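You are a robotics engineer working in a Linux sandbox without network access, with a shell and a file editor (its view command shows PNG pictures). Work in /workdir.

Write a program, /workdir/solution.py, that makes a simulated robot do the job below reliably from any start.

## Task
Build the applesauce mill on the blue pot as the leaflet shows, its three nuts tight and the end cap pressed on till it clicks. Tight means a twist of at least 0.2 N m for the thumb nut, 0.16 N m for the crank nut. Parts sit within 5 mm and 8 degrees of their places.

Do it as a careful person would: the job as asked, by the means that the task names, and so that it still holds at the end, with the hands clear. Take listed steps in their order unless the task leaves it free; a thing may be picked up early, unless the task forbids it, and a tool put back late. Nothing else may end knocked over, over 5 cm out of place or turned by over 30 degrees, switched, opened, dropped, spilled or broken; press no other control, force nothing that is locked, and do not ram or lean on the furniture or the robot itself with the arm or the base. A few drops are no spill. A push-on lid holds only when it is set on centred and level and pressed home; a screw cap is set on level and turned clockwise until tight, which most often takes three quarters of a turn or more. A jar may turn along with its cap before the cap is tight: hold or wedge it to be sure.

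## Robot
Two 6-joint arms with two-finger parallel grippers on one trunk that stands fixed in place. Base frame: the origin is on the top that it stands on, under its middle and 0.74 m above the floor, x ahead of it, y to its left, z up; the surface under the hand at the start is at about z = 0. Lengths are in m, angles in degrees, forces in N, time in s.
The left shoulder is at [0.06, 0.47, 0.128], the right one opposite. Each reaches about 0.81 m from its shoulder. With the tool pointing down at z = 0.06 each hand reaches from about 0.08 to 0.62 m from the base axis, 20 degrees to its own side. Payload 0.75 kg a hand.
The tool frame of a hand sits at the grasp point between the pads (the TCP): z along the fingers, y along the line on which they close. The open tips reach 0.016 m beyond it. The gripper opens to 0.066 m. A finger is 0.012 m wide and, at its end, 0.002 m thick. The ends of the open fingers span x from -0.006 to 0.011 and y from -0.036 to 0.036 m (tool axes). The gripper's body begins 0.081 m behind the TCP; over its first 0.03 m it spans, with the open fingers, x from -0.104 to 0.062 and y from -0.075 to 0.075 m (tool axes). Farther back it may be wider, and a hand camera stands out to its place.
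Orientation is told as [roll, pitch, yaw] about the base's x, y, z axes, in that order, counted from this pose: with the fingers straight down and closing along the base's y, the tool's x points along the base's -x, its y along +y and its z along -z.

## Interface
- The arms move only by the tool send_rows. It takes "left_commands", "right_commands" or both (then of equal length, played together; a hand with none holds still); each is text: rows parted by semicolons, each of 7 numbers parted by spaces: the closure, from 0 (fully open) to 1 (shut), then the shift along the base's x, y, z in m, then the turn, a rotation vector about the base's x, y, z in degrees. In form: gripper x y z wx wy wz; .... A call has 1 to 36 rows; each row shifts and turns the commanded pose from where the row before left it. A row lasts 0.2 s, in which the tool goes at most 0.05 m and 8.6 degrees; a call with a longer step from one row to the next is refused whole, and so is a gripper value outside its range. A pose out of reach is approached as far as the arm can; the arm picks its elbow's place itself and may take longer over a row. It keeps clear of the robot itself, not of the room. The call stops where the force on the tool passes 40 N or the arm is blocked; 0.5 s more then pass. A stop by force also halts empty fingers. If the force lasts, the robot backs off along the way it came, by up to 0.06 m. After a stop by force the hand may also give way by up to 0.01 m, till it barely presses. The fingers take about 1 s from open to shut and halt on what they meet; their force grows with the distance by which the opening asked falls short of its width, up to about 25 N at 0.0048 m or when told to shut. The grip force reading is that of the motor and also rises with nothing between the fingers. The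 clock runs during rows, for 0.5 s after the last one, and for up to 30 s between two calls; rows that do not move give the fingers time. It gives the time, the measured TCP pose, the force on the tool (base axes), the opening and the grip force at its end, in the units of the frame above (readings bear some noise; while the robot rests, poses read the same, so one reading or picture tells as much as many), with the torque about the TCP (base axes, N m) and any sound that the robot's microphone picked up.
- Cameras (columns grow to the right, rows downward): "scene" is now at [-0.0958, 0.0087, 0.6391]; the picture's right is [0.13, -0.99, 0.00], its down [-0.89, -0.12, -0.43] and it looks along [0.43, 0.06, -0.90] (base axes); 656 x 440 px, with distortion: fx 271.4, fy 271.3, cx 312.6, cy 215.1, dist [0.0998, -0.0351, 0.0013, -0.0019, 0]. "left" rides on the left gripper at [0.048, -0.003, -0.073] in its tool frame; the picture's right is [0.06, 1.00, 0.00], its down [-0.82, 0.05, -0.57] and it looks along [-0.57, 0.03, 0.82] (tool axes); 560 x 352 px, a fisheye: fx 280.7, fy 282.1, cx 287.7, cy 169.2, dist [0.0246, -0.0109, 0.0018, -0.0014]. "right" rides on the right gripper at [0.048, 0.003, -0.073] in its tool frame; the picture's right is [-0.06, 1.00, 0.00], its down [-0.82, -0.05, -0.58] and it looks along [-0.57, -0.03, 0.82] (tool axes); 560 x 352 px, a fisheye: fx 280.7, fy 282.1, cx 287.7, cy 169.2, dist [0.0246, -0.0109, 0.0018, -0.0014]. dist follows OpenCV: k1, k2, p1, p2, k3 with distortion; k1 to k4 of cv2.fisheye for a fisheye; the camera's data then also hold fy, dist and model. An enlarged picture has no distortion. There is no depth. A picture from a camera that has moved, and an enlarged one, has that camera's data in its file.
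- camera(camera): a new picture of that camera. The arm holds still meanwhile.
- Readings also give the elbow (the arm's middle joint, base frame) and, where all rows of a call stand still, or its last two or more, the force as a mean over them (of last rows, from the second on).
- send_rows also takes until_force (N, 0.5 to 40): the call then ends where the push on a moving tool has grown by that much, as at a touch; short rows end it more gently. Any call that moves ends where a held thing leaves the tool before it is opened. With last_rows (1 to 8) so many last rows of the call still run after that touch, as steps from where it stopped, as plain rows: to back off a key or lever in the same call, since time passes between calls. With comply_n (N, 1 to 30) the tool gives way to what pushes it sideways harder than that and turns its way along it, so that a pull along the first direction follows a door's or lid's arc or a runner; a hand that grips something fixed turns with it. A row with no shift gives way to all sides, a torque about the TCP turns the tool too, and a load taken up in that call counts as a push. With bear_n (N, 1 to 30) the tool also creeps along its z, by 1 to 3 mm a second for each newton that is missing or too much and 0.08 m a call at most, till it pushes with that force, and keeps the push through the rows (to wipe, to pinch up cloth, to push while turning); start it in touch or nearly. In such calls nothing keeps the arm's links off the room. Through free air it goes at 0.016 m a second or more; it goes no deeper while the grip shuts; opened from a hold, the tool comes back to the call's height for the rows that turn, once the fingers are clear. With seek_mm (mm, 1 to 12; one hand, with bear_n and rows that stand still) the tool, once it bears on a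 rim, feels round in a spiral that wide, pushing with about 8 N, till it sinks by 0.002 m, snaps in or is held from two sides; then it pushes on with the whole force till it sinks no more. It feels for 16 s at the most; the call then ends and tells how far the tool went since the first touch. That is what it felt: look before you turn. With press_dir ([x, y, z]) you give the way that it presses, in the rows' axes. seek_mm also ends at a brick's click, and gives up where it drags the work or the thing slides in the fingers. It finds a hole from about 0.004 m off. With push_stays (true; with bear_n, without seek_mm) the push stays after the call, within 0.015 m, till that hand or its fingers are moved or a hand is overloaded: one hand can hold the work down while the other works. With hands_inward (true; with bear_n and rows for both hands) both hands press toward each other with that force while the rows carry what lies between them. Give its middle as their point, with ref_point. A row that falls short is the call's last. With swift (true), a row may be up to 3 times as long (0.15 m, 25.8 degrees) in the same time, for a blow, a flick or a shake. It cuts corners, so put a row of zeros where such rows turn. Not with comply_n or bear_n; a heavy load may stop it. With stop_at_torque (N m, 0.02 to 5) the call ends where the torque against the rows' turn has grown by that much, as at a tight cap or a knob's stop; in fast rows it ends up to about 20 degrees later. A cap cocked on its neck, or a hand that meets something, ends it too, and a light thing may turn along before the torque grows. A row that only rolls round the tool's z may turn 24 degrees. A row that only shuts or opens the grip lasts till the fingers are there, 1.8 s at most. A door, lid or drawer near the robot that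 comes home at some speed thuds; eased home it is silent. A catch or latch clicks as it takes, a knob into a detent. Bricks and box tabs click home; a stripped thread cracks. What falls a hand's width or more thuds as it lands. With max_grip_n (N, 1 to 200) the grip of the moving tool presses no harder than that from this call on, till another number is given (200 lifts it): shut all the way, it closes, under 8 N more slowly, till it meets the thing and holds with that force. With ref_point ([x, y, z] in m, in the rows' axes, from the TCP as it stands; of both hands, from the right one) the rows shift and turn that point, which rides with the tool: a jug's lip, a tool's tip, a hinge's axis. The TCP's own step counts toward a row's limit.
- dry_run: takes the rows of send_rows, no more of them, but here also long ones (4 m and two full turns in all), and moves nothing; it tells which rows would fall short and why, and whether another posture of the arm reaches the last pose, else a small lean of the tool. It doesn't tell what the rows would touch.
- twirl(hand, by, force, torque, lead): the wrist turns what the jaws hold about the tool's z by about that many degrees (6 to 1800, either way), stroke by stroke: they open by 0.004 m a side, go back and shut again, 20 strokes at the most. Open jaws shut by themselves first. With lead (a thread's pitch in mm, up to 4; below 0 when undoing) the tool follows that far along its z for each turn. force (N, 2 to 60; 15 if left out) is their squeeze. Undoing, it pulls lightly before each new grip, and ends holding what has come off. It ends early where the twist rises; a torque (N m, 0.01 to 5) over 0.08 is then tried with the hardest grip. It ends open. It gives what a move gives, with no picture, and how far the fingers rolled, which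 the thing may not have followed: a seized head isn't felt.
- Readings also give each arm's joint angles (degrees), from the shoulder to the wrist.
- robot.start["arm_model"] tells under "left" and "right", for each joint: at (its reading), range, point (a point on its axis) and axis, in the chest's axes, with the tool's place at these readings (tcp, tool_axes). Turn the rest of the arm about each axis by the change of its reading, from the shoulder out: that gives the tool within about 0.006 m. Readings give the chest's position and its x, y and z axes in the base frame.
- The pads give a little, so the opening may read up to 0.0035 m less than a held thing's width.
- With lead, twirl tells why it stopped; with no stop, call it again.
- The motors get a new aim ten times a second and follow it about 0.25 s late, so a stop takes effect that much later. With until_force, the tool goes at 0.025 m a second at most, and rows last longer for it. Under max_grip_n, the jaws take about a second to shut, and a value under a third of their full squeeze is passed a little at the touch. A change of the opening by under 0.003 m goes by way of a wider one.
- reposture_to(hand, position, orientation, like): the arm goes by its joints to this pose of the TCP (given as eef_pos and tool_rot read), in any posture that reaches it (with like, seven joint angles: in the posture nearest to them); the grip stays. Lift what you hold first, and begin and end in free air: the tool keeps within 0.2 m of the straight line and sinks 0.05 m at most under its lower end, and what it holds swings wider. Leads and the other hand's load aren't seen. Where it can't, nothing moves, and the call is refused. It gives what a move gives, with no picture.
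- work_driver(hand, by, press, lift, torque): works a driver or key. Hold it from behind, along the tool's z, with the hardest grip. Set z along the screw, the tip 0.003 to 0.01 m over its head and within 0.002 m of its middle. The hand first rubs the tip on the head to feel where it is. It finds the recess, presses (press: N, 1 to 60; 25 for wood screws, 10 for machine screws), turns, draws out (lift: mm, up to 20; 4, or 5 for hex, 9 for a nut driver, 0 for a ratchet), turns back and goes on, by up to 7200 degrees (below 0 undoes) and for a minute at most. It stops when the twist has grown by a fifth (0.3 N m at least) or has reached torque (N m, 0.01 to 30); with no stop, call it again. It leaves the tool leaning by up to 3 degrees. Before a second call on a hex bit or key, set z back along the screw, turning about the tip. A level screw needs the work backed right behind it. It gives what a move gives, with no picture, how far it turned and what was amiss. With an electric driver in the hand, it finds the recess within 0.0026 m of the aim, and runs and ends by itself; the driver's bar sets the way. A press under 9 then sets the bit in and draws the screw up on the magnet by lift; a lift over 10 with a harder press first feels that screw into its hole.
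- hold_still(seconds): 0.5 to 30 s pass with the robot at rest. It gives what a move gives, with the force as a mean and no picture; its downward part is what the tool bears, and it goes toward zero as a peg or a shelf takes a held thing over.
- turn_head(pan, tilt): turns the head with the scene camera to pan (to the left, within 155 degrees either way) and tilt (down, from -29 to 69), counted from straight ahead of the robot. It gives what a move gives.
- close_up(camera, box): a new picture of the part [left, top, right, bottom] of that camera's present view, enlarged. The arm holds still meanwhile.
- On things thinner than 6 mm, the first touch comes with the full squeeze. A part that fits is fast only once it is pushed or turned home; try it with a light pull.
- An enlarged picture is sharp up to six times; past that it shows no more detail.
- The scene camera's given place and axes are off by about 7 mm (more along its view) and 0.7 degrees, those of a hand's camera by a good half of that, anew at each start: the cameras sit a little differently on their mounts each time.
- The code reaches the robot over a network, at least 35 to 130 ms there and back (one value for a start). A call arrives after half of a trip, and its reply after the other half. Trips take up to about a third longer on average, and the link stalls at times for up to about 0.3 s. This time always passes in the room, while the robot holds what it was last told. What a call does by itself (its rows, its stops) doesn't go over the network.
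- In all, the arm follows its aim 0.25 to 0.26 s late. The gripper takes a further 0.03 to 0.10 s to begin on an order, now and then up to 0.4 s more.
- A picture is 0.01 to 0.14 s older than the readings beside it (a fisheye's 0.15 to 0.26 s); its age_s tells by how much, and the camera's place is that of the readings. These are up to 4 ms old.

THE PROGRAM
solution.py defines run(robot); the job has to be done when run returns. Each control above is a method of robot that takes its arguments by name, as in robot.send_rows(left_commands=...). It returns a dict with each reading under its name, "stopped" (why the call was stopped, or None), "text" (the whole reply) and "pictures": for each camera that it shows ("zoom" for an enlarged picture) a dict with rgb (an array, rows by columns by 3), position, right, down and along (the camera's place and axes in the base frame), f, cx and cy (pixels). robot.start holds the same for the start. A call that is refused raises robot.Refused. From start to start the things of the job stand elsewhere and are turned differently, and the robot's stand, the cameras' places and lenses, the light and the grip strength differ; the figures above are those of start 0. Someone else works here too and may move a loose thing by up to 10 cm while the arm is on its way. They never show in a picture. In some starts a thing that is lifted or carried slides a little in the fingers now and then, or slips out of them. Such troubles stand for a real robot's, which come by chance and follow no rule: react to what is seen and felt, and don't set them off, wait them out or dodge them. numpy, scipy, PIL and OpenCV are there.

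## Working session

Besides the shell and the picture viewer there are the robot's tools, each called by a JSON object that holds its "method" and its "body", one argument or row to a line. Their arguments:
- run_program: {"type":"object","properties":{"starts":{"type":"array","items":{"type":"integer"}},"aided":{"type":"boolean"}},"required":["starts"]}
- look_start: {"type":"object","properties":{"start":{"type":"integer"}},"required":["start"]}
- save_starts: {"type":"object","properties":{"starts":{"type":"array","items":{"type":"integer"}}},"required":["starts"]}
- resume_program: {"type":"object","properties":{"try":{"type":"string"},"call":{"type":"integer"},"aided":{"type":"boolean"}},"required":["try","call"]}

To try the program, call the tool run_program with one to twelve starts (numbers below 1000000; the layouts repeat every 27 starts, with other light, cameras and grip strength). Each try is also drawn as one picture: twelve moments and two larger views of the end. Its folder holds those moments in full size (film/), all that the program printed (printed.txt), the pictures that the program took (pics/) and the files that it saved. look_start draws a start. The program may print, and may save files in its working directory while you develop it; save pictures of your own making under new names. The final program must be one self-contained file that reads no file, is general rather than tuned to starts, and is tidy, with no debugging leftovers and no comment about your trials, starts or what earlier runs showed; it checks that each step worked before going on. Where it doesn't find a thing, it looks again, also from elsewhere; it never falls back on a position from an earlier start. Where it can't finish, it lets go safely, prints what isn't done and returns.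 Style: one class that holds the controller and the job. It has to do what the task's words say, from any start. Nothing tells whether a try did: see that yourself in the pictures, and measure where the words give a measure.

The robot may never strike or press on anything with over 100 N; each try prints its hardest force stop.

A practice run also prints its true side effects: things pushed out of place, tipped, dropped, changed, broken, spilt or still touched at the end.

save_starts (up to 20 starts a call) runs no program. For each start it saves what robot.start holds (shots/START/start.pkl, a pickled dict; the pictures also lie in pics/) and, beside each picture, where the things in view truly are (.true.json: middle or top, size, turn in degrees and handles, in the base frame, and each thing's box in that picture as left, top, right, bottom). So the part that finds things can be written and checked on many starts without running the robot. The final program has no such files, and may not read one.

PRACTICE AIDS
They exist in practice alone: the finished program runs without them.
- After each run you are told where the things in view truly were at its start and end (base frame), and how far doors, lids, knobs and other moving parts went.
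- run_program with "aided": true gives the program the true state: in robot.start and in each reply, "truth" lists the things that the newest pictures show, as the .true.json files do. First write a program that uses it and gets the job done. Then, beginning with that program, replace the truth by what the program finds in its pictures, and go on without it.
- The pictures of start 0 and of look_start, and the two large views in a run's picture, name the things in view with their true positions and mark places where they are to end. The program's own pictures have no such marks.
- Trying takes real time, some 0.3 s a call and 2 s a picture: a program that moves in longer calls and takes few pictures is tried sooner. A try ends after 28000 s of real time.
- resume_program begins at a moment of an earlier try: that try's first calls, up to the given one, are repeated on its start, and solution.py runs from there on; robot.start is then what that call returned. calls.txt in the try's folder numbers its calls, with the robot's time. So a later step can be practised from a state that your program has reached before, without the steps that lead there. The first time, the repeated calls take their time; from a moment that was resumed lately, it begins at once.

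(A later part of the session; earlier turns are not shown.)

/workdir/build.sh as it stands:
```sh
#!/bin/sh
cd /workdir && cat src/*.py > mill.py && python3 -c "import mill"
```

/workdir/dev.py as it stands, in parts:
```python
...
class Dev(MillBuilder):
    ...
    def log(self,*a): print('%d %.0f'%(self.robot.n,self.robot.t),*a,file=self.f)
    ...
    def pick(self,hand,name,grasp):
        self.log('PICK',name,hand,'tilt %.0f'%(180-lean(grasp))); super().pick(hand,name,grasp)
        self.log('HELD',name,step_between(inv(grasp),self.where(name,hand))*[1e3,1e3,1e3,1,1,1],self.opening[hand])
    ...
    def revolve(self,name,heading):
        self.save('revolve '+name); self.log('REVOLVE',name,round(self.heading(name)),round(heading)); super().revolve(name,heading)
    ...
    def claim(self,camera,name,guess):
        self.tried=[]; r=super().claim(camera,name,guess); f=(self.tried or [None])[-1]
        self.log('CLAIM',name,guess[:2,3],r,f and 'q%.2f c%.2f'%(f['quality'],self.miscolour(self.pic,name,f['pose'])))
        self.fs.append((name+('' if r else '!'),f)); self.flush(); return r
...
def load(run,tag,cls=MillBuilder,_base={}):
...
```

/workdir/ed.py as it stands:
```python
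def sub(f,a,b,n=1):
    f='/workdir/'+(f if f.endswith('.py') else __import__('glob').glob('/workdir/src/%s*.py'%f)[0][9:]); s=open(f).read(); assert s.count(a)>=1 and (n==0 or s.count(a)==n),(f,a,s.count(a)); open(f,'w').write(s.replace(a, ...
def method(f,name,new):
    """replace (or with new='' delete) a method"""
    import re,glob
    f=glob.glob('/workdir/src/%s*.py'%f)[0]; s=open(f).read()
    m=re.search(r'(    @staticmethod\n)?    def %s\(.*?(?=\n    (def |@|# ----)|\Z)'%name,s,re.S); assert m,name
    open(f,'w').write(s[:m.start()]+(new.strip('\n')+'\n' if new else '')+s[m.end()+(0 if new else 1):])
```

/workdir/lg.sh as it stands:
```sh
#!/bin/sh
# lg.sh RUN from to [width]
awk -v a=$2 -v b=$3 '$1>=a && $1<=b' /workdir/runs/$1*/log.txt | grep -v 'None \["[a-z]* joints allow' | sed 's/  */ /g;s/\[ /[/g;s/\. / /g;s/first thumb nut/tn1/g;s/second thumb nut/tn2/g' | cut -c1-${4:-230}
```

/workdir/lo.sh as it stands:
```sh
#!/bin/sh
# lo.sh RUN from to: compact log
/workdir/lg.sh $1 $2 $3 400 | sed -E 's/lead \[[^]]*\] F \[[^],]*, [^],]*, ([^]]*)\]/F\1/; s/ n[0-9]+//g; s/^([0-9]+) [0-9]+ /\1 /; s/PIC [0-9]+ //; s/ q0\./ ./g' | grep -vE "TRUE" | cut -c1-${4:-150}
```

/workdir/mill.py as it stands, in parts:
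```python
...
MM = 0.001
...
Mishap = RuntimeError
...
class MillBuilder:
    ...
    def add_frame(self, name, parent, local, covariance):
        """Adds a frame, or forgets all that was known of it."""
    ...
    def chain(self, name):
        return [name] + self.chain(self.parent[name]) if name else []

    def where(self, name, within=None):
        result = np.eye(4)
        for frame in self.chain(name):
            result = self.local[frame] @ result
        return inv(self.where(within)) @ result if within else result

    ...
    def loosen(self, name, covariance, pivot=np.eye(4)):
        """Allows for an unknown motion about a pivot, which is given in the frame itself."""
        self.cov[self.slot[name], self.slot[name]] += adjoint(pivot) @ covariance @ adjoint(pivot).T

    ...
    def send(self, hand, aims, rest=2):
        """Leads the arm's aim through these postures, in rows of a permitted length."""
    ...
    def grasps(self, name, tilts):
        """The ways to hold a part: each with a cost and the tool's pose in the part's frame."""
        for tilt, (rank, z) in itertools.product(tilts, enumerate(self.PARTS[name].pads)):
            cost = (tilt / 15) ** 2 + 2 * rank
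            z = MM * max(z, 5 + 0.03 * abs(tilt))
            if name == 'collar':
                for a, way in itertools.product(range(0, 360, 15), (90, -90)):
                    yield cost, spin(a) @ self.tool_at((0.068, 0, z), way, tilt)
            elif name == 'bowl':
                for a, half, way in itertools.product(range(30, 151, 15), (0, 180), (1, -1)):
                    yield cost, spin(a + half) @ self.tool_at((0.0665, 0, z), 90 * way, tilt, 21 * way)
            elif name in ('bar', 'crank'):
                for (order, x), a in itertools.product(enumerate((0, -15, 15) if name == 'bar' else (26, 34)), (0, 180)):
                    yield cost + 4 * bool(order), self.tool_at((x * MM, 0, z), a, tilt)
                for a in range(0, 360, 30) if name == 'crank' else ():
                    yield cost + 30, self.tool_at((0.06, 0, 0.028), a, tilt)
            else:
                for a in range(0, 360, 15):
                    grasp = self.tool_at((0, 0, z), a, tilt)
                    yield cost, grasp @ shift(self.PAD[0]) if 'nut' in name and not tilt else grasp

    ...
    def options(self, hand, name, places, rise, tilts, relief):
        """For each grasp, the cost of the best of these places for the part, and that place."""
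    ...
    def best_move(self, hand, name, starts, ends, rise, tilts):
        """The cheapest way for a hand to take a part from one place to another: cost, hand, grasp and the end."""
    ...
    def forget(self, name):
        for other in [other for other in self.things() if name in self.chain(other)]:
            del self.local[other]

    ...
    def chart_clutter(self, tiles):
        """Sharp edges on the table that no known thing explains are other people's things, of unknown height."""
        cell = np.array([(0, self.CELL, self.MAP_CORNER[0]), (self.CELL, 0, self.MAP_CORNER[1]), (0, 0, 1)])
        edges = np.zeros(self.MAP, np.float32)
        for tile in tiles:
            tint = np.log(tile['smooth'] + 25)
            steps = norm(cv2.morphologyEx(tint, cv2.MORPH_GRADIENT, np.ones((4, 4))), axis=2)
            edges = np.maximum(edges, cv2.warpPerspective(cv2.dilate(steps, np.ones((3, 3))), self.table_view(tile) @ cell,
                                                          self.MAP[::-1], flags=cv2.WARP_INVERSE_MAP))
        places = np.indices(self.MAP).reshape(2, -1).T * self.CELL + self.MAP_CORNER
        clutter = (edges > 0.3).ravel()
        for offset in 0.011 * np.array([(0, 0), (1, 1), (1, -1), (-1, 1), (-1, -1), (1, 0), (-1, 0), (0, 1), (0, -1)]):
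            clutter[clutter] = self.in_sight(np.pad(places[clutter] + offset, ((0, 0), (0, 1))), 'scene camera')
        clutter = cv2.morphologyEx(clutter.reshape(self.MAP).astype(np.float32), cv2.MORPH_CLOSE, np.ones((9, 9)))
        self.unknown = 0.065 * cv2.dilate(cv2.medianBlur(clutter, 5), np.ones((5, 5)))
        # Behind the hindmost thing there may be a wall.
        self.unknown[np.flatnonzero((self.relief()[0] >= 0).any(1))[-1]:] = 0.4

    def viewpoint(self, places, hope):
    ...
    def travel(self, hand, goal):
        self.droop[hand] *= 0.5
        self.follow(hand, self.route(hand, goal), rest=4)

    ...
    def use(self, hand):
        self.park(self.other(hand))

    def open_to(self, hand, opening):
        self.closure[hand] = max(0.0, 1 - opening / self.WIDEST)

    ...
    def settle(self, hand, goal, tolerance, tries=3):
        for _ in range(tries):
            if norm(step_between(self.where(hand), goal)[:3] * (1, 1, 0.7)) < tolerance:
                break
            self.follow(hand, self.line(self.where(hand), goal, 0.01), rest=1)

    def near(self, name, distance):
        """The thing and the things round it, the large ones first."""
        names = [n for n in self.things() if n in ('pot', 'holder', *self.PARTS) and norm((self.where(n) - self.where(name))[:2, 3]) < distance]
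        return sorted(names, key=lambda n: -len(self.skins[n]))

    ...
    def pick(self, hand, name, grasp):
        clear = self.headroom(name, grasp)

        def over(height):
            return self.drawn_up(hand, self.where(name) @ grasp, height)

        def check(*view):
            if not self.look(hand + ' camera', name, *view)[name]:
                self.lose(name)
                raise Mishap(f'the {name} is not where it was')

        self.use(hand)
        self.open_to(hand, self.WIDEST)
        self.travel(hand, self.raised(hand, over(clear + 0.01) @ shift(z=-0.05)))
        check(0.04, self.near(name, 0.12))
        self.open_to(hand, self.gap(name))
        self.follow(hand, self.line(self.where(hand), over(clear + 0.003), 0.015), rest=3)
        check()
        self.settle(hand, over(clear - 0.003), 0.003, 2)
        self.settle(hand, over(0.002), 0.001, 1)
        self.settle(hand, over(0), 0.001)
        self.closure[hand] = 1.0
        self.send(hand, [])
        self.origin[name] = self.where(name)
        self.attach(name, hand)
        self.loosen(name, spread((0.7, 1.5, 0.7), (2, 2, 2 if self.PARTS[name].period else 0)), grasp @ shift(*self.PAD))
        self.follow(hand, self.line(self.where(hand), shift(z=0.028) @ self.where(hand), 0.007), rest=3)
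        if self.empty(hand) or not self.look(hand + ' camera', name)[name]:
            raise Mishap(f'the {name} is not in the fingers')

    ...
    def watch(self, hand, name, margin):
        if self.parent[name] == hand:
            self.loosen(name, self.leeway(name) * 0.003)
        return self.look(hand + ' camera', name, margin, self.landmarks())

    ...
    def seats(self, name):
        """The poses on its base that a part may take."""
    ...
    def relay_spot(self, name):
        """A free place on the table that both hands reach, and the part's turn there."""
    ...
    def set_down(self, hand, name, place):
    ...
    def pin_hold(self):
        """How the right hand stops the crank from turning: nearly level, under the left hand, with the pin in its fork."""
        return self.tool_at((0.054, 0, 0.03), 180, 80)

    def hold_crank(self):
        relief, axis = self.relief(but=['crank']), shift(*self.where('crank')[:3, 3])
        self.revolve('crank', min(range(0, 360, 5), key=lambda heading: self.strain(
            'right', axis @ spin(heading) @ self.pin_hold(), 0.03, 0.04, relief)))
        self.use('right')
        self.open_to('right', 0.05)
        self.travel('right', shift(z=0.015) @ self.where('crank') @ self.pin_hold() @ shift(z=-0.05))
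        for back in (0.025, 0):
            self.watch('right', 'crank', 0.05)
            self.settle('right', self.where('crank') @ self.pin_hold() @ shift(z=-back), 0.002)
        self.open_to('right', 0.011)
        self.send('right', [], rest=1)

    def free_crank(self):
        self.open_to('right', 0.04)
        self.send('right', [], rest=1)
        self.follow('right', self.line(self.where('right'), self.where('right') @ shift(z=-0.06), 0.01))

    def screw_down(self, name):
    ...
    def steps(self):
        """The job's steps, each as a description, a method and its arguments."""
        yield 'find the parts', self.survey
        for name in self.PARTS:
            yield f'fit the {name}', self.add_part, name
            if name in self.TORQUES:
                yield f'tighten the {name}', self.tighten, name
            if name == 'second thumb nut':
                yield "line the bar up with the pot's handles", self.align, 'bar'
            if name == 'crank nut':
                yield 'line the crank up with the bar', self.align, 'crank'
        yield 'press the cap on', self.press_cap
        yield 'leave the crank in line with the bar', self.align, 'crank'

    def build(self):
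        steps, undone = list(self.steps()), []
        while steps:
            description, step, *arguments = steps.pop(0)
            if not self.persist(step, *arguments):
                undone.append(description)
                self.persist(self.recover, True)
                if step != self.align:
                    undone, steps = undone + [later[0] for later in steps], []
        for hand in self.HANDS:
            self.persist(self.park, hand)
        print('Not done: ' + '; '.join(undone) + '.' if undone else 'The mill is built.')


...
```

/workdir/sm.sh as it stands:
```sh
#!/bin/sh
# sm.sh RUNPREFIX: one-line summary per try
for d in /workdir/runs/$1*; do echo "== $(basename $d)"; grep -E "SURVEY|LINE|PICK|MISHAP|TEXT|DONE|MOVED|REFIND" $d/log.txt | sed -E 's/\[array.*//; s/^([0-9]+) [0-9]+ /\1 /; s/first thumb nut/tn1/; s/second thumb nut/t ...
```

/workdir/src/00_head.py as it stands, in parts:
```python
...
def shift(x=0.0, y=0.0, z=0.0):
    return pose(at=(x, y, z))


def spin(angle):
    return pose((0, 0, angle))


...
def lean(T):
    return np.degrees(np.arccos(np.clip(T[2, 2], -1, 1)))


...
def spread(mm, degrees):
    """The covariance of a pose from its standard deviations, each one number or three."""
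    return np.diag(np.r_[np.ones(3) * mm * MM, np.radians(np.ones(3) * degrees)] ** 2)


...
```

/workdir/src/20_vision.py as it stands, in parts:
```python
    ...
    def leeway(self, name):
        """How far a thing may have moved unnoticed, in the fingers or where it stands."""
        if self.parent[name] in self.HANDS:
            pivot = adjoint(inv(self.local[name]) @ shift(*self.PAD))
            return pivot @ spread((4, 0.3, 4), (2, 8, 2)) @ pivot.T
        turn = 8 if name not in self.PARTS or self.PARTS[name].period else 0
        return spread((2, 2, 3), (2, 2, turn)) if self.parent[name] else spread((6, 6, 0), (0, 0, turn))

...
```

```bash
cd /workdir && cat > e2.py <<'E'
from ed import *
method('60','fetch','''
    def relay(self, name, ends=None):
        """Puts a part down in the table's middle, where the left hand can take it on to one of the ends."""
        part, moves = self.PARTS[name], [(np.inf, None, None, None)]
        tilts = np.add(self.TILTS, 5 * (self.setbacks % 3))
        for place in self.relay_spot(name)[:40:4] if name != 'spindle' else ():
            places = [place @ spin(a) for a in range(0, 360, part.period or 15)]
            onward = self.best_move('left', name, [place], ends or places, (part.entry + 12) * MM, self.tilts(name)[:2])[0]
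            moves += [(move[0] + onward, *move[1:]) for move in
                      (self.best_move(hand, name, [self.where(name)], places, 0.03, tilts) for hand in self.HANDS)]
        cost, hand, grasp, place = min(moves, key=lambda move: move[0])
        if cost < np.inf:
            self.pick(hand, name, grasp)
            self.set_down(hand, name, place)
        return cost < np.inf

    def make_room(self):
        """Sets those parts aside that the finished mill would keep the hands from."""
        for name in [name for name in self.near('pot', 0.25) if name in list(self.PARTS)[2:]]:
            self.add_frame('finished mill', 'pot', np.eye(4), spread(0, 0))
            relief = self.relief(but=[name, 'bowl'])
            self.forget('finished mill')
            picks = [self.options(hand, name, [self.where(name)], 0.03, self.TILTS, relief) for hand in self.HANDS]
            if min(cost for cost, _, _ in itertools.chain(*picks)) > 18:
                self.relay(name)

    def tilts(self, name):
        """The tilts with which a part may be fitted: a nut is held upright, ready to be turned."""
        return self.TILTS[:1 if name in self.TORQUES else None]

    def fetch(self, name):
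        """Gets the part into the hand that is to fit it, if need be by way of the table's middle. Gives that hand."""
        part = self.PARTS[name]
        hands, rise = self.HANDS if name in ('collar', 'bowl', 'spindle') else ['left'], (part.entry + 12) * MM
        for relayed in (False, True):
            ends = [self.where(part.base) @ seat for seat in self.seats(name)]
            moves = [self.best_move(hand, name, [self.where(name)], ends, rise, self.tilts(name)) for hand in hands]
            cost, hand, grasp, end = min(moves, key=lambda move: move[0])
            easy = cost < np.inf and (len(hands) == 2 or (lean(grasp) > 160 and cost < 60))
            if easy or relayed or not self.relay(name, ends):
                break
        if cost == np.inf:
            raise Mishap(f'no hand can bring the {name} to the mill')
        self.add_frame('seat', part.base, inv(self.where(part.base)) @ end, spread(0, 0))
        self.pick(hand, name, grasp)
        return hand
''')
sub('60',"""            if name in self.TORQUES:
                yield f'tighten""","""            if name == 'collar':
                yield 'make room round the pot', self.make_room
            if name in self.TORQUES:
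                yield f'tighten""")
sub('60',"if step != self.align:","if step not in (self.align, self.make_room):")
sub('60',"""    def free_crank(self):
""","""    def free_crank(self):
        self.use('right')
""")
sub('60',"""        check(0.04, self.near(name, 0.12))
""","""        self.loosen(self.chain(name)[-1], 0.03 * self.leeway(self.chain(name)[-1]))
        check(0.04, self.near(name, 0.12))
""")
sub('dev.py',"f=(self.tried or [None])[-1]\n        self.log('CLAIM'","f=max(filter(None,self.tried[-2 if name=='crank' else -1:]),key=lambda f:f['quality'],default=None)\n        self.log('CLAIM'")
E
python3 e2.py && ./build.sh && sed -i 's/grep -E "SURVEY|LINE|PICK|/grep -E "^[0-9].* (SURVEY|LINE|PICK|/; s/|MOVED|REFIND"/|MOVED|REFIND)"/' sm.sh && ./lo.sh 027_start131 960 1000 | head -60
```

```text
960 roll 0 to -16 T 0.31 lead [0.1 0.1 -0 -0.1 -0.1 1.5] 0.0249
961 roll 0 to -16 T 0.25 lead [0.1 0.1 -0 -0.1 -0.2 1.4] 0.0249
962 roll 0 to -16 T 0.26 lead [0.1 0.1 -0 -0.1 -0.2 1.4] 0.0249
965 mv l 4 err [-0.8 0.5 -0 ] F-7.4 op 0.0419
966 left bar .85 s1.2; bowl .90 s1.8; paddle .47 s1.9; crank .77 s2.9; bush .81 s2.6; crank nut .59 s1.3
968 TEXT send_rows None ["right hand out of reach, approached as far as the arm can: row 6 (row 6: the arm would meet the robot's body; short by 0.006
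968 mv r 6 err [7.6 3.7 -3.8] F-2.2 op 0.0396
968 DONE tight crank nut
968 SAVE revolve crank wall 2059
968 REVOLVE crank -172 91
968 MISHAP RuntimeError('the right hand finds no free way')
968 SAVE mishap 968 wall 2059
972 mv l 20 err [0.6 1.2 0.4] F4.5 op 0.0539
977 mv r 38 err [-0.7 -0.3 0.5] F6.4 op 0.0517
979 scene 
980 scene bar .92 s0.6; paddle .80 s1.6; crank .59 s3.4; bush .90 s0.9; crank nut .73 s0.9; tn2 .60 s1.4; tn1 .71 s1.0; pot .75 s1.0; bowl .84 s1.8
980 SAVE revolve crank wall 2076
980 REVOLVE crank -163 91
981 mv l 20 err [-1.4 -1.1 0.6] F-4.4 op 0.0419
982 left bar .83 s1.3; bowl .92 s1.3; paddle .92 s1.2; crank .67 s1.5; bush .71 s2.4; crank nut .57 s1.0
983 mv l 3 err [0.4 -0.2 -3.9] F4.9 op 0.0419
984 mv l 1 err [0.9 0.2 -2.3] F-6.6 op 0.0419
985 mv l 1 err [-0.3 0.6 1.1] F4.1 op 0.0419
986 left bar .82 s0.7; bowl .88 s1.2; paddle .82 s0.8; crank .84 s1.7; bush .64 s1.2; crank nut .58 s2.4
987 mv l 1 err [-1.3 -1.7 3.1] F4.2 op 0.0419
988 mv l 1 err [-1.6 0.2 -0.9] F2.2 op 0.0419
989 mv l 1 err [-0.1 1 -1.4] F-1.9 op 0.0419
991 roll 106 to 35 T 0.06 lead [-0.1 0 0 -0.2 -0 0.4] 0.0251
994 mv l 4 err [0.2 0.5 -0.7] F-6.7 op 0.0421
995 REFIND crank [0 -0 -18.] 1.5s
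995 left bar .74 s0.6; bowl .89 s1.7; paddle .83 s2.5; bush! .20 s2.0; crank nut .57 s2.3; tn2 .88 s2.4; crank .75 s2.9
996 roll 18 to 53 T 0.00 lead [-0.1 0.8 -0.2 -0 0 0.2] 0.0421
997 REFIND crank [0 0 -0.] 1.5s
997 left bar! .75 s8.1; bowl .86 s0.8; paddle .60 s4.1; crank .87 s1.9; bush .57 s3.1; tn2! .78 s6.7; crank nut* .62 s0.8
998 mv l 3 err [1.3 0.9 -0.2] F3.3 op 0.0421
999 mv l 2 err [1.3 1 0.2] F5.4 op 0.0421
1000 left bar .89 s0.9; bowl .81 s1.5; paddle .69 s2.0; crank .86 s2.0; bush .50 s1.5; tn2 .88 s1.0; crank nut .60 s2.8
```

```bash
cd /workdir && cat > e2.py <<'E'
from ed import *
sub('50',"""        # Behind the hindmost thing there may be a wall.
        self.unknown[np.flatnonzero((self.relief()[0] >= 0).any(1))[-1]:] = 0.4
""","""        # Behind the hindmost thing there may be a wall, and the robot keeps its arms well off its mast.
        self.unknown[np.flatnonzero((self.relief()[0] >= 0).any(1))[-1]:] = 0.4
        self.unknown[(norm(places - (-0.02, 0), axis=1) < 0.07).reshape(self.MAP)] = 0.3
""")
method('60','hold_crank','''
    def hold_crank(self):
        relief, axis = self.relief(but=['crank']), shift(*self.where('crank')[:3, 3])

        def strain(heading):
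            tools = [axis @ spin(heading) @ self.pin_hold() @ shift(z=-back) for back in (0, 0.06)]
            return sum(min(self.strain('right', tool, 0.03, 0.04, relief), 500) for tool in tools)

        self.revolve('crank', min(range(0, 360, 5), key=strain))
        self.use('right')
        self.open_to('right', 0.05)
        self.travel('right', shift(z=0.015) @ self.where('crank') @ self.pin_hold() @ shift(z=-0.05))
        for back in (0.025, 0):
            self.watch('right', 'crank', 0.05)
            self.settle('right', self.where('crank') @ self.pin_hold() @ shift(z=-back), 0.002)
        self.open_to('right', 0.011)
        self.send('right', [], rest=1)
''')
E
python3 e2.py && ./build.sh && cat > t2.py <<'E'
from dev import *
class M(MillBuilder):
    def pick(s,*a): print('pick',a[:2],180-lean(a[2]))
    def set_down(s,*a): print('down',a[2][:3,3])
    def clears_base(s,*a): return True
m=load('027_start126','before_bowl',M); t=time.time(); m.make_room(); print(time.time()-t)
m=load('027_start126','before_second_thumb_nut',M)
for m.setbacks in range(3): print(m.relay('second thumb nut'))
m=load('027_start126','before_paddle',M); t=time.time()
try: m.fetch('paddle')
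except Exception as e: print(e)
print(time.time()-t)
E
OMP_NUM_THREADS=1 python3 t2.py
```

```text
pick ('left', 'second thumb nut') 15.0
down [ 0.18 -0.    0.  ]
2.5091776847839355
False
pick ('left', 'second thumb nut') 35.0
down [ 0.18 -0.    0.  ]
True
pick ('left', 'second thumb nut') 40.0
down [0.17 0.01 0.  ]
True
'paddle'
0.00018906593322753906
```

{"method": "run_program", "body": {
  "starts": [141,146,149,153],
  "aided": true
}}

```text
start 141: the program ran to its end; ended at 243 s after 206 calls; force stops 0; side effects: none; picture: runs/028_start141/film.png
truly, at the start (base frame, m): enamel pot middle [0.424, 0.185, 0.04], turned 72.0 degrees; pot collar middle [0.316, -0.045, 0.009], turned -90.0 degrees; mill bowl middle [0.481, 0.536, 0.051], turned 9.0 degrees; sieve disc middle [0.201, 0.505, 0.011], turned 20.0 degrees; spindle middle [0.499, -0.228, 0.06], turned -92.0 degrees; sweep paddle middle [0.157, -0.103, 0.02], turned -30.0 degrees; spring middle [0.61, -0.249, 0.012], turned -63.0 degrees; thrust washer middle [0.281, 0.204, 0.004], turned -87.0 degrees; bridge bar middle [0.455, -0.073, 0.005], turned -89.0 degrees; bearing bush middle [0.507, 0.397, 0.009], turned 108.0 degrees; crank middle [0.547, -0.13, 0.025], turned 2.0 degrees; wooden grip middle [0.402, -0.265, 0.016], turned -150.0 degrees; thumb nut middle [0.31, 0.578, 0.007], turned -171.0 degrees; thumb nut middle [0.275, 0.373, 0.007], turned -116.0 degrees; crank nut middle [0.613, -0.193, 0.008], turned 58.0 degrees; end cap middle [0.509, -0.022, 0.008], turned -105.0 degrees
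truly, at the end (base frame, m): enamel pot middle [0.424, 0.185, 0.04], turned 72.0 degrees; pot collar middle [0.423, 0.187, 0.083], turned -36.0 degrees; mill bowl middle [0.422, 0.189, 0.125], turned 54.0 degrees; sieve disc middle [0.202, 0.504, 0.011], turned 13.0 degrees; spindle middle [0.499, -0.228, 0.06], turned -92.0 degrees; sweep paddle middle [0.157, -0.103, 0.02], turned -30.0 degrees; spring middle [0.61, -0.249, 0.012], turned -63.0 degrees; thrust washer middle [0.281, 0.204, 0.004], turned -87.0 degrees; bridge bar middle [0.455, -0.073, 0.005], turned -89.0 degrees; bearing bush middle [0.507, 0.397, 0.009], turned 108.0 degrees; crank middle [0.547, -0.13, 0.025], turned 2.0 degrees; wooden grip middle [0.402, -0.265, 0.016], turned -150.0 degrees; thumb nut middle [0.31, 0.578, 0.007], turned -171.0 degrees; thumb nut middle [0.275, 0.373, 0.007], turned -116.0 degrees; crank nut middle [0.613, -0.193, 0.008], turned 58.0 degrees; end cap middle [0.509, -0.022, 0.008], turned -105.0 degrees
Not done: fit the sieve; fit the spindle; fit the paddle; fit the spring; fit the washer; fit the bar; fit the first thumb nut; tighten the first thumb nut; fit the second thumb nut; tighten the second thumb nut; line the bar up with the pot's handles; fit the bush; fit the crank; fit the crank nut; tighten the crank nut; line the crank up with the bar; fit the grip; fit the cap; press the cap on; leave the crank in line with the bar.

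start 146: the program ran to its end; ended at 1868 s after 1538 calls; force stops 0; side effects: none; picture: runs/028_start146/film.png
truly, at the start (base frame, m): enamel pot middle [0.364, 0.126, 0.04], turned -89.0 degrees; pot collar middle [0.27, -0.112, 0.009], turned -91.0 degrees; mill bowl middle [0.428, 0.424, 0.051], turned -82.0 degrees; sieve disc middle [0.2, 0.371, 0.011], turned -161.0 degrees; spindle middle [0.538, -0.277, 0.06], turned -95.0 degrees; sweep paddle middle [0.159, -0.267, 0.02], turned -1.0 degrees; spring middle [0.2, -0.341, 0.012], turned 49.0 degrees; thrust washer middle [0.206, 0.126, 0.004], turned -3.0 degrees; bridge bar middle [0.443, -0.12, 0.005], turned -89.0 degrees; bearing bush middle [0.218, 0.532, 0.009], turned 138.0 degrees; crank middle [0.504, -0.015, 0.025], turned 67.0 degrees; wooden grip middle [0.563, -0.117, 0.016], turned 100.0 degrees; thumb nut middle [0.233, 0.196, 0.007], turned -116.0 degrees; thumb nut middle [0.428, 0.265, 0.007], turned 1.0 degrees; crank nut middle [0.508, 0.118, 0.008], turned -147.0 degrees; end cap middle [0.397, -0.256, 0.008], turned -53.0 degrees
truly, at the end (base frame, m): enamel pot middle [0.364, 0.126, 0.04], turned -89.0 degrees; pot collar middle [0.362, 0.126, 0.083], turned -14.0 degrees; mill bowl middle [0.36, 0.125, 0.125], turned -138.0 degrees; sieve disc middle [0.36, 0.127, 0.089], turned -178.0 degrees; spindle middle [0.36, 0.127, 0.139], turned 15.0 degrees; sweep paddle middle [0.36, 0.127, 0.102], turned 14.0 degrees; spring middle [0.36, 0.127, 0.134], turned 97.0 degrees; thrust washer middle [0.36, 0.126, 0.149], turned 127.0 degrees; bridge bar middle [0.134, -0.024, 0.005], turned -59.0 degrees; bearing bush middle [0.218, 0.532, 0.009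], turned 138.0 degrees; crank middle [0.504, -0.015, 0.025], turned 67.0 degrees; wooden grip middle [0.563, -0.117, 0.016], turned 100.0 degrees; thumb nut middle [0.233, 0.196, 0.007], turned -116.0 degrees; thumb nut middle [0.428, 0.265, 0.007], turned 1.0 degrees; crank nut middle [0.168, 0.056, 0.008], turned -53.0 degrees; end cap middle [0.397, -0.256, 0.008], turned -53.0 degrees
Not done: fit the bar; fit the first thumb nut; tighten the first thumb nut; fit the second thumb nut; tighten the second thumb nut; line the bar up with the pot's handles; fit the bush; fit the crank; fit the crank nut; tighten the crank nut; line the crank up with the bar; fit the grip; fit the cap; press the cap on; leave the crank in line with the bar.

start 149: the program ran to its end; ended at 618 s after 1008 calls; force stops 0; side effects: none; picture: runs/028_start149/film.png
truly, at the start (base frame, m): enamel pot middle [0.348, 0.075, 0.04], turned -90.0 degrees; pot collar middle [0.324, -0.134, 0.009], turned -88.0 degrees; mill bowl middle [0.401, 0.381, 0.051], turned -86.0 degrees; sieve disc middle [0.197, 0.19, 0.011], turned -76.0 degrees; spindle middle [0.374, -0.288, 0.06], turned -90.0 degrees; sweep paddle middle [0.145, -0.287, 0.02], turned -176.0 degrees; spring middle [0.476, -0.35, 0.012], turned 16.0 degrees; thrust washer middle [0.097, 0.366, 0.004], turned 161.0 degrees; bridge bar middle [0.452, -0.166, 0.005], turned -94.0 degrees; bearing bush middle [0.261, 0.37, 0.009], turned -97.0 degrees; crank middle [0.511, -0.094, 0.025], turned -95.0 degrees; wooden grip middle [0.541, -0.323, 0.016], turned 140.0 degrees; thumb nut middle [0.252, 0.309, 0.007], turned -20.0 degrees; thumb nut middle [0.368, 0.241, 0.007], turned 163.0 degrees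; crank nut middle [0.577, -0.192, 0.008], turned 62.0 degrees; end cap middle [0.43, -0.33, 0.008], turned -66.0 degrees
truly, at the end (base frame, m): enamel pot middle [0.348, 0.075, 0.04], turned -90.0 degrees; pot collar middle [0.347, 0.076, 0.083], turned -15.0 degrees; mill bowl middle [0.347, 0.078, 0.125], turned -143.0 degrees; sieve disc middle [0.348, 0.078, 0.089], turned -39.0 degrees; spindle middle [0.348, 0.078, 0.139], turned -68.0 degrees; sweep paddle middle [0.348, 0.079, 0.102], turned -158.0 degrees; spring middle [0.347, 0.079, 0.134], turned 90.0 degrees; thrust washer middle [0.097, 0.366, 0.004], turned 161.0 degrees; bridge bar middle [0.452, -0.166, 0.005], turned -94.0 degrees; bearing bush middle [0.261, 0.37, 0.009], turned -97.0 degrees; crank middle [0.194, -0.048, 0.025], turned -89.0 degrees; wooden grip middle [0.541, -0.323, 0.016], turned 140.0 degrees; thumb nut middle [0.252, 0.309, 0.007], turned -20.0 degrees; thumb nut middle [0.368, 0.241, 0.007], turned 163.0 degrees; crank nut middle [0.577, -0.192, 0.008], turned 62.0 degrees; end cap middle [0.43, -0.33, 0.008], turned -66.0 degrees
Not done: fit the washer; fit the bar; fit the first thumb nut; tighten the first thumb nut; fit the second thumb nut; tighten the second thumb nut; line the bar up with the pot's handles; fit the bush; fit the crank; fit the crank nut; tighten the crank nut; line the crank up with the bar; fit the grip; fit the cap; press the cap on; leave the crank in line with the bar.

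start 153: the program ran to its end; ended at 1532 s after 1061 calls; force stops 0; side effects: none; picture: runs/028_start153/film.png
truly, at the start (base frame, m): enamel pot middle [0.348, 0.163, 0.04], turned -90.0 degrees; pot collar middle [0.277, -0.089, 0.009], turned -88.0 degrees; mill bowl middle [0.443, 0.395, 0.051], turned -90.0 degrees; sieve disc middle [0.139, 0.185, 0.011], turned 16.0 degrees; spindle middle [0.467, -0.287, 0.06], turned -81.0 degrees; sweep paddle middle [0.265, -0.256, 0.02], turned -99.0 degrees; spring middle [0.397, -0.289, 0.012], turned 31.0 degrees; thrust washer middle [0.4, 0.537, 0.004], turned -141.0 degrees; bridge bar middle [0.403, -0.063, 0.005], turned -89.0 degrees; bearing bush middle [0.208, 0.277, 0.009], turned -57.0 degrees; crank middle [0.489, -0.081, 0.025], turned 85.0 degrees; wooden grip middle [0.537, -0.151, 0.016], turned -92.0 degrees; thumb nut middle [0.22, 0.454, 0.007], turned 62.0 degrees; thumb nut middle [0.468, 0.191, 0.007], turned -43.0 degrees; crank nut middle [0.485, 0.056, 0.008], turned -133.0 degrees; end cap middle [0.464, -0.185, 0.008], turned -100.0 degrees
truly, at the end (base frame, m): enamel pot middle [0.348, 0.162, 0.04], turned -90.0 degrees; pot collar middle [0.349, 0.161, 0.083], turned -42.0 degrees; mill bowl middle [0.35, 0.16, 0.125], turned -91.0 degrees; sieve disc middle [0.35, 0.158, 0.089], turned 89.0 degrees; spindle middle [0.35, 0.16, 0.139], turned 178.0 degrees; sweep paddle middle [0.349, 0.159, 0.102], turned 87.0 degrees; spring middle [0.35, 0.159, 0.134], turned -150.0 degrees; thrust washer middle [0.349, 0.16, 0.149], turned -173.0 degrees; bridge bar middle [0.349, 0.16, 0.158], turned -91.0 degrees; bearing bush middle [0.35, 0.161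, 0.163], turned -12.0 degrees; crank middle [0.349, 0.194, 0.195], turned 90.0 degrees; wooden grip middle [0.349, 0.224, 0.194], turned 7.0 degrees; thumb nut middle [0.351, 0.25, 0.17], turned 47.0 degrees; thumb nut middle [0.349, 0.07, 0.17], turned -51.0 degrees; crank nut middle [0.35, 0.163, 0.19], turned -42.0 degrees; end cap middle [0.35, 0.225, 0.218], turned -21.0 degrees
The mill is built.
```

```bash
cd /workdir && ./sm.sh 028
```

```text
== 028_start141
35 SURVEY [] ;35 collar l0;52 L6;65 bowl l21;79 L18;95 sieve l0;112 L10;113    TEXT send_rows None ['left hand out of reach, approached as far as the arm can: row 5 (row 5: joint 5 at its end (1 is at the shoulder); short by 0.002 m;113 MISHAP RuntimeError('the left arm falls short of its goal');116    TEXT send_rows None ['left hand out of reach, approached as far as the arm can: row 4 (row 4: joint 5 at its end (1 is at the shoulder); short by 0.008 m;117    TEXT send_rows None ['left hand out of reach, approached as far as the arm can: row 2 (row 2: joint 5 at its end (1 is at the shoulder); short by 0.009 m;117 MISHAP RuntimeError('the left arm falls short of its goal');120    TEXT send_rows None ['left hand out of reach, approached as far as the arm can: row 2 (row 2: joint 5 at its end (1 is at the shoulder); short by 0.01 m ;121    TEXT send_rows None ['left hand out of reach, approached as far as the arm can: row 10 (row 10: joint 5 at its end (1 is at the shoulder); short by 0.027;121 MISHAP RuntimeError('the left arm falls short of its goal');148 sieve l0;164 L10;165    TEXT send_rows None ['left hand out of reach, approached as far as the arm can: row 3 (row 3: joint 5 at its end (1 is at the shoulder); short by 0.003 m;165 MISHAP RuntimeError('the left arm falls short of its goal');168    TEXT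 send_rows None ['left hand out of reach, approached as far as the arm can: row 2 (row 2: joint 5 at its end (1 is at the shoulder); short by 0.007 m;169    TEXT send_rows None ['left hand out of reach, approached as far as the arm can: row 2 (row 2: joint 5 at its end (1 is at the shoulder); short by 0.012 m;169 MISHAP RuntimeError('the left arm falls short of its goal');172    TEXT send_rows None ['left hand out of reach, approached as far as the arm can: row 2 (row 2: joint 5 at its end (1 is at the shoulder); short by 0.007 m;173    TEXT send_rows None ['left hand out of reach, approached as far as the arm can: row 1 (row 1: joint 5 at its end (1 is at the shoulder); short by 0.005 m;173 MISHAP RuntimeError('the left arm falls short of its goal');176    TEXT send_rows None ['left hand out of reach, approached as far as the arm can: row 2 (row 2: joint 5 at its end (1 is at the shoulder); short by 0.008 m;177    TEXT send_rows None ['left hand out of reach, approached as far as the arm can: row 1 (row 1: joint 5 at its end (1 is at the shoulder); short by 0.005 m;177 MISHAP RuntimeError('the left arm falls short of its goal');180    TEXT send_rows None ['left hand out of reach, approached as far as the arm can: row 2 (row 2: joint 5 at its end (1 is at the shoulder); short by 0.006 m;181    TEXT send_rows None ['left hand out of reach, approached as far as the arm can: row 1 (row 1: joint 5 at its end (1 is at the shoulder); short by 0.006 m;181 MISHAP RuntimeError('the left arm falls short of its goal');184    TEXT send_rows None ['left hand out of reach, approached as far as the arm can: row 2 (row 2: joint 5 at its end (1 is at the shoulder); short by 0.009 m;185    TEXT send_rows None ['left hand out of reach, approached as far as the arm can: row 5 (row 5: joint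 5 at its end (1 is at the shoulder); short by 0.01 m ;185 MISHAP RuntimeError('the left arm falls short of its goal');
== 028_start146
35 SURVEY [] ;35 collar l0;53 L6;66 crank nut l0;84 bowl l21;99 L18;113 sieve l0;129 L10;144 spindle r45;159 L16;173 paddle r0;189 paddle l0;208 L111;246 spring r0;262 spring l0;281 L71;300 washer l0;318 L48;331 L10;343 bar r0;359 bar l0;377 L39;385 L39.9;393 L40.0;409 L40.1;417 L40.0;426 L40.0;442 L40.0;449 L40.1;460 L40.0;474 L40.0;484 L40.0;494 L40.1;506 L40.1;514 L40.1;521 L40.1;534 L40.2;542 MISHAP RuntimeError('the bar does not go onto its seat');557 bar l15;571 L39;579 L39.9;589 L39.8;603 L39.9;611 L39.8;620 L39.9;632 L40.0;641 L39.8;648 L40.0;662 L39.9;671 L39.9;679 L40.1;694 L39.9;703 L40.0;714 L39.9;730 L40.1;737 MISHAP RuntimeError('the bar does not go onto its seat');752 bar l0;768 L39;778 L39.9;786 L40.1;799 L39.9;807 L39.8;817 L39.9;829 L39.9;840 L39.6;847 L39.7;863 L39.6;871 L39.7;882 L39.6;897 L40.1;905 L39.8;913 L39.8;928 L39.8;939 MISHAP RuntimeError('the bar does not go onto its seat');954 bar l15;971 L39;980 L40.0;991 L39.8;1004 L39.8;1011 L40.0;1018 L40.0;1033 L39.9;1041 L39.9;1049 L39.8;1062 L40.0;1070 L39.8;1081 L40.0;1097 L39.8;1106 L39.9;1114 L39.8;1128 L39.8;1139 MISHAP RuntimeError('the bar does not go onto its seat');1155 bar l0;1173 L39;1184 L40.1;1191 L40.2;1203 L40.2;1212 L39.1;1219 L39.9;1232 L39.9;1243 L38.6;1254 L38.4;1267 L40.0;1278 L40.1;1285 L40.2;1299 L39.7;1310 L38.9;1317 L39.7;1329 L40.0;1337 MISHAP RuntimeError('the bar does not go onto its seat');1352 bar l15;1366 L39;1377 L35.4;1384 L35.6;1393 L35.7;1402 L35.7;1410 L36.0;1417 L35.6;1424 L35.8;1431 L35.8;1441 L35.7;1452 L36.0;1461 L35.6;1472 L35.7;1479 L35.8;1486 L35.2;1494 L35.4;1502 MISHAP RuntimeError('the bar does not go onto its seat');1509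 MISHAP RuntimeError('the left arm falls short of its goal');1516 MISHAP RuntimeError('the left arm falls short of its goal');
== 028_start149
53 SURVEY [] ;53 collar r0;69 L6;84 crank r15;100 bowl l21;117 L18;134 sieve l0;150 L10;163 spindle r30;180 L16;196 paddle r0;213 paddle l0;232 L111;260 spring r0;277 spring l0;296 L71;446 MISHAP RuntimeError('no hand can bring the washer to the mill');545 MISHAP RuntimeError('no hand can bring the washer to the mill');654 MISHAP RuntimeError('no hand can bring the washer to the mill');793 MISHAP RuntimeError('no hand can bring the washer to the mill');892 MISHAP RuntimeError('no hand can bring the washer to the mill');1001 MISHAP RuntimeError('no hand can bring the washer to the mill');
== 028_start153
53 SURVEY ['tn2 MISSING'] ;53 collar l0;72 L6;86 bowl l21;101 L18;114 sieve l0;131 L10;145 spindle r45;161 L16;177 paddle r0;193 paddle l0;212 L111;236 spring r0;251 spring l0;270 L71;294 washer l0;308 L48;317 L10;331 bar l15;348 L39;365 tn1 l0;382 L11;486 DONE tight tn1;499 tn2 l15;516 tn2 l0;533 L11;644 DONE tight tn2;658 bush l0;675 L39;683 L10;696 crank r0;715 crank l0;730 L20;746 crank nut l15;764 crank nut l0;781 L11;809 REFIND crank [ 0.  0. -0.] 1.3s;814 REFIND crank [-0.  0.  0.] 1.5s;914 DONE tight crank nut;918 REFIND crank [-0.  0. -9.] 1.5s;932 grip r15;950 grip l0;968 L41;982 REFIND crank [ 0.  0. -9.] 1.0s;985 REFIND crank [ 0. -0.  0.] 1.0s;988 cap r0;1006 cap l0;1022 L9;1037 REFIND crank [0. 0. 0.] 1.3s;1042    TEXT send_rows None ['heard: snap'];1046 DONE click;
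```

```bash
cd /workdir; cat > t2.py <<'E'
from dev import *
import glob
for run,a,b in (('028_start141',85,150),('027_start129',280,335)):
  for p in sorted(glob.glob('runs/%s/st/p0*.pkl'%run)):
    no=int(p[-8:-4])
    if a<no<b:
        st=pickle.load(open(p,'rb')); print(no,st['joints']['left'],st['aim']['left'].round())
E
python3 t2.py; ./lo.sh 028_start141 94 114; grep -n "allow" -r runs/028_start141/printed.txt | head -3
```

```text
87 [23.9, -0.6, 0.0, 111.3, 23.1, 52.7, 40.4] [-24.  11. 100. -23.  52. -40.]
90 [21.1, -6.8, 0.0, 108.1, 22.2, 62.0, 41.1] [-21.   3.  96. -22.  62. -41.]
93 [-32.0, -23.3, 0.0, 104.8, 2.7, 98.8, 0.7] [ 32. -13.  93.  -3.  99.  -1.]
97 [-14.9, -37.5, 0.0, 146.1, 2.4, 71.4, -13.0] [ 15. -27. 135.  -2.  71.  13.]
99 [-14.7, -31.0, 0.0, 154.6, 2.5, 56.2, -13.2] [ 15. -19. 143.  -3.  56.  14.]
107 [-15.1, -30.2, 0.0, 153.8, 2.4, 56.3, -13.9] [ 15. -20. 142.  -2.  56.  14.]
109 [38.1, 22.2, 0.0, 76.0, 2.5, 81.9, 1.9] [-38.  33.  65.  -3.  81.  -2.]
111 [37.2, 31.1, 0.0, 64.9, 2.2, 94.1, 1.1] [-37.  42.  53.  -2.  95.  -1.]
112 [37.2, 31.1, 0.0, 64.9, 2.2, 94.1, 1.1] [-37.  42.  53.  -2.  95.  -1.]
125 [-9.5, 0.6, 0.0, 136.3, -2.0, 77.3, -5.9] [  9.  10. 125.   2.  77.   6.]
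134 [-32.4, -23.1, 0.0, 104.5, 2.9, 99.0, 0.5] [ 32. -13.  93.  -3.  99.  -1.]
135 [-32.4, -23.1, 0.0, 104.5, 2.9, 99.0, 0.5] [ 32. -13.  93.  -3.  99.  -1.]
284 [-32.2, -23.1, 0.0, 105.2, 4.7, 97.2, -1.3] [ 32. -13.  94.  -5.  97.   1.]
286 [16.0, 18.4, 0.0, 99.2, 38.1, 64.0, 75.8] [-17.  29.  88. -38.  64. -76.]
288 [20.2, 22.9, 0.0, 102.8, 41.1, 55.6, 73.9] [-20.  34.  92. -42.  55. -74.]
293 [19.5, 21.8, 0.0, 102.5, 41.3, 57.0, 74.2] [-20.  31.  91. -41.  57. -75.]
299 [19.4, 22.0, 0.0, 102.2, 40.8, 57.0, 74.7] [-19.  33.  91. -41.  57. -74.]
308 [-32.3, -23.4, 0.0, 105.3, 4.9, 97.4, -1.4] [ 32. -13.  94.  -5.  97.   1.]
309 [-32.3, -23.4, 0.0, 105.3, 4.9, 97.4, -1.4] [ 32. -13.  94.  -5.  97.   1.]
311 [17.5, 12.5, 0.0, 108.3, 39.9, 53.5, 87.6] [-17.  23.  97. -40.  53. -87.]
313 [20.8, 19.0, 0.0, 109.3, 44.4, 45.9, 84.1] [-21.  30.  98. -45.  46. -84.]
319 [20.8, 17.8, 0.0, 109.5, 44.3, 46.5, 85.4] [-21.  27.  97. -44.  47. -86.]
95 PICK sieve left tilt 0
96 mv l 8 err [0.5 0.6 2.6] F1.7 op 0.066
97 left sieve .81 s2.1
98 mv l 4 err [-0.5 -1.3 0.2] F7.7 op 0.034
99 left sieve .78 s0.8
100 mv l 1 err [-1.9 -0.1 -2 ] F6.5 op 0.034
101 mv l 2 err [-2.3 -1 -2.2] F6.6 op 0.034
102 mv l 1 err [-1.4 -0.3 -1.5] F3.0 op 0.034
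103 mv l 1 err [-1.1 0.2 -0.8] F-5.6 op 0.034
104 mv l 1 err [0.6 0.7 -0.6] F-1.8 op 0.034
106 mv l 4 err [1.1 0.4 0.2] F-7.3 op 0.019
107 left sieve .86 s1.1
107 HELD sieve [0.85 -0.02 -0.95 0.15 0.37 -0.35] 0.019
107 SAVE held sieve wall 150
108 mv l 23 err [1.8 0.9 1.1] F3.4 op 0.019 off [0.7 -10.2 41.1 -0.1 0.1 -0 ]
109 left bowl .73 s0.9; sieve* .56 s1.8
109 off [0.47 -9.4 37.28 -0.56 -10.28 -0.11]
110 mv l 2 err [-1 -1 -2.5] F-4.4 op 0.019 off [-0.1 -1.4 23.5 0.1 -0.1 -0.1]
111 scene bowl .78 s1.3; collar .80 s2.1; pot .66 s2.4; sieve* .79 s3.4
111 off [8.2 -1.07 26.62 1.09 -23.99 -0.44]
112 left bowl .85 s0.8; sieve .87 s1.0
112 off [8.59 -0.8 26.57 0.95 -24.27 -0.43]
112 LINE sieve 10
113 TEXT send_rows None ['left hand out of reach, approached as far as the arm can: row 5 (row 5: joint 5 at its end (1 is at the shoulder); short by 
113 MISHAP RuntimeError('the left arm falls short of its goal')
113 SAVE mishap 113 wall 164
```

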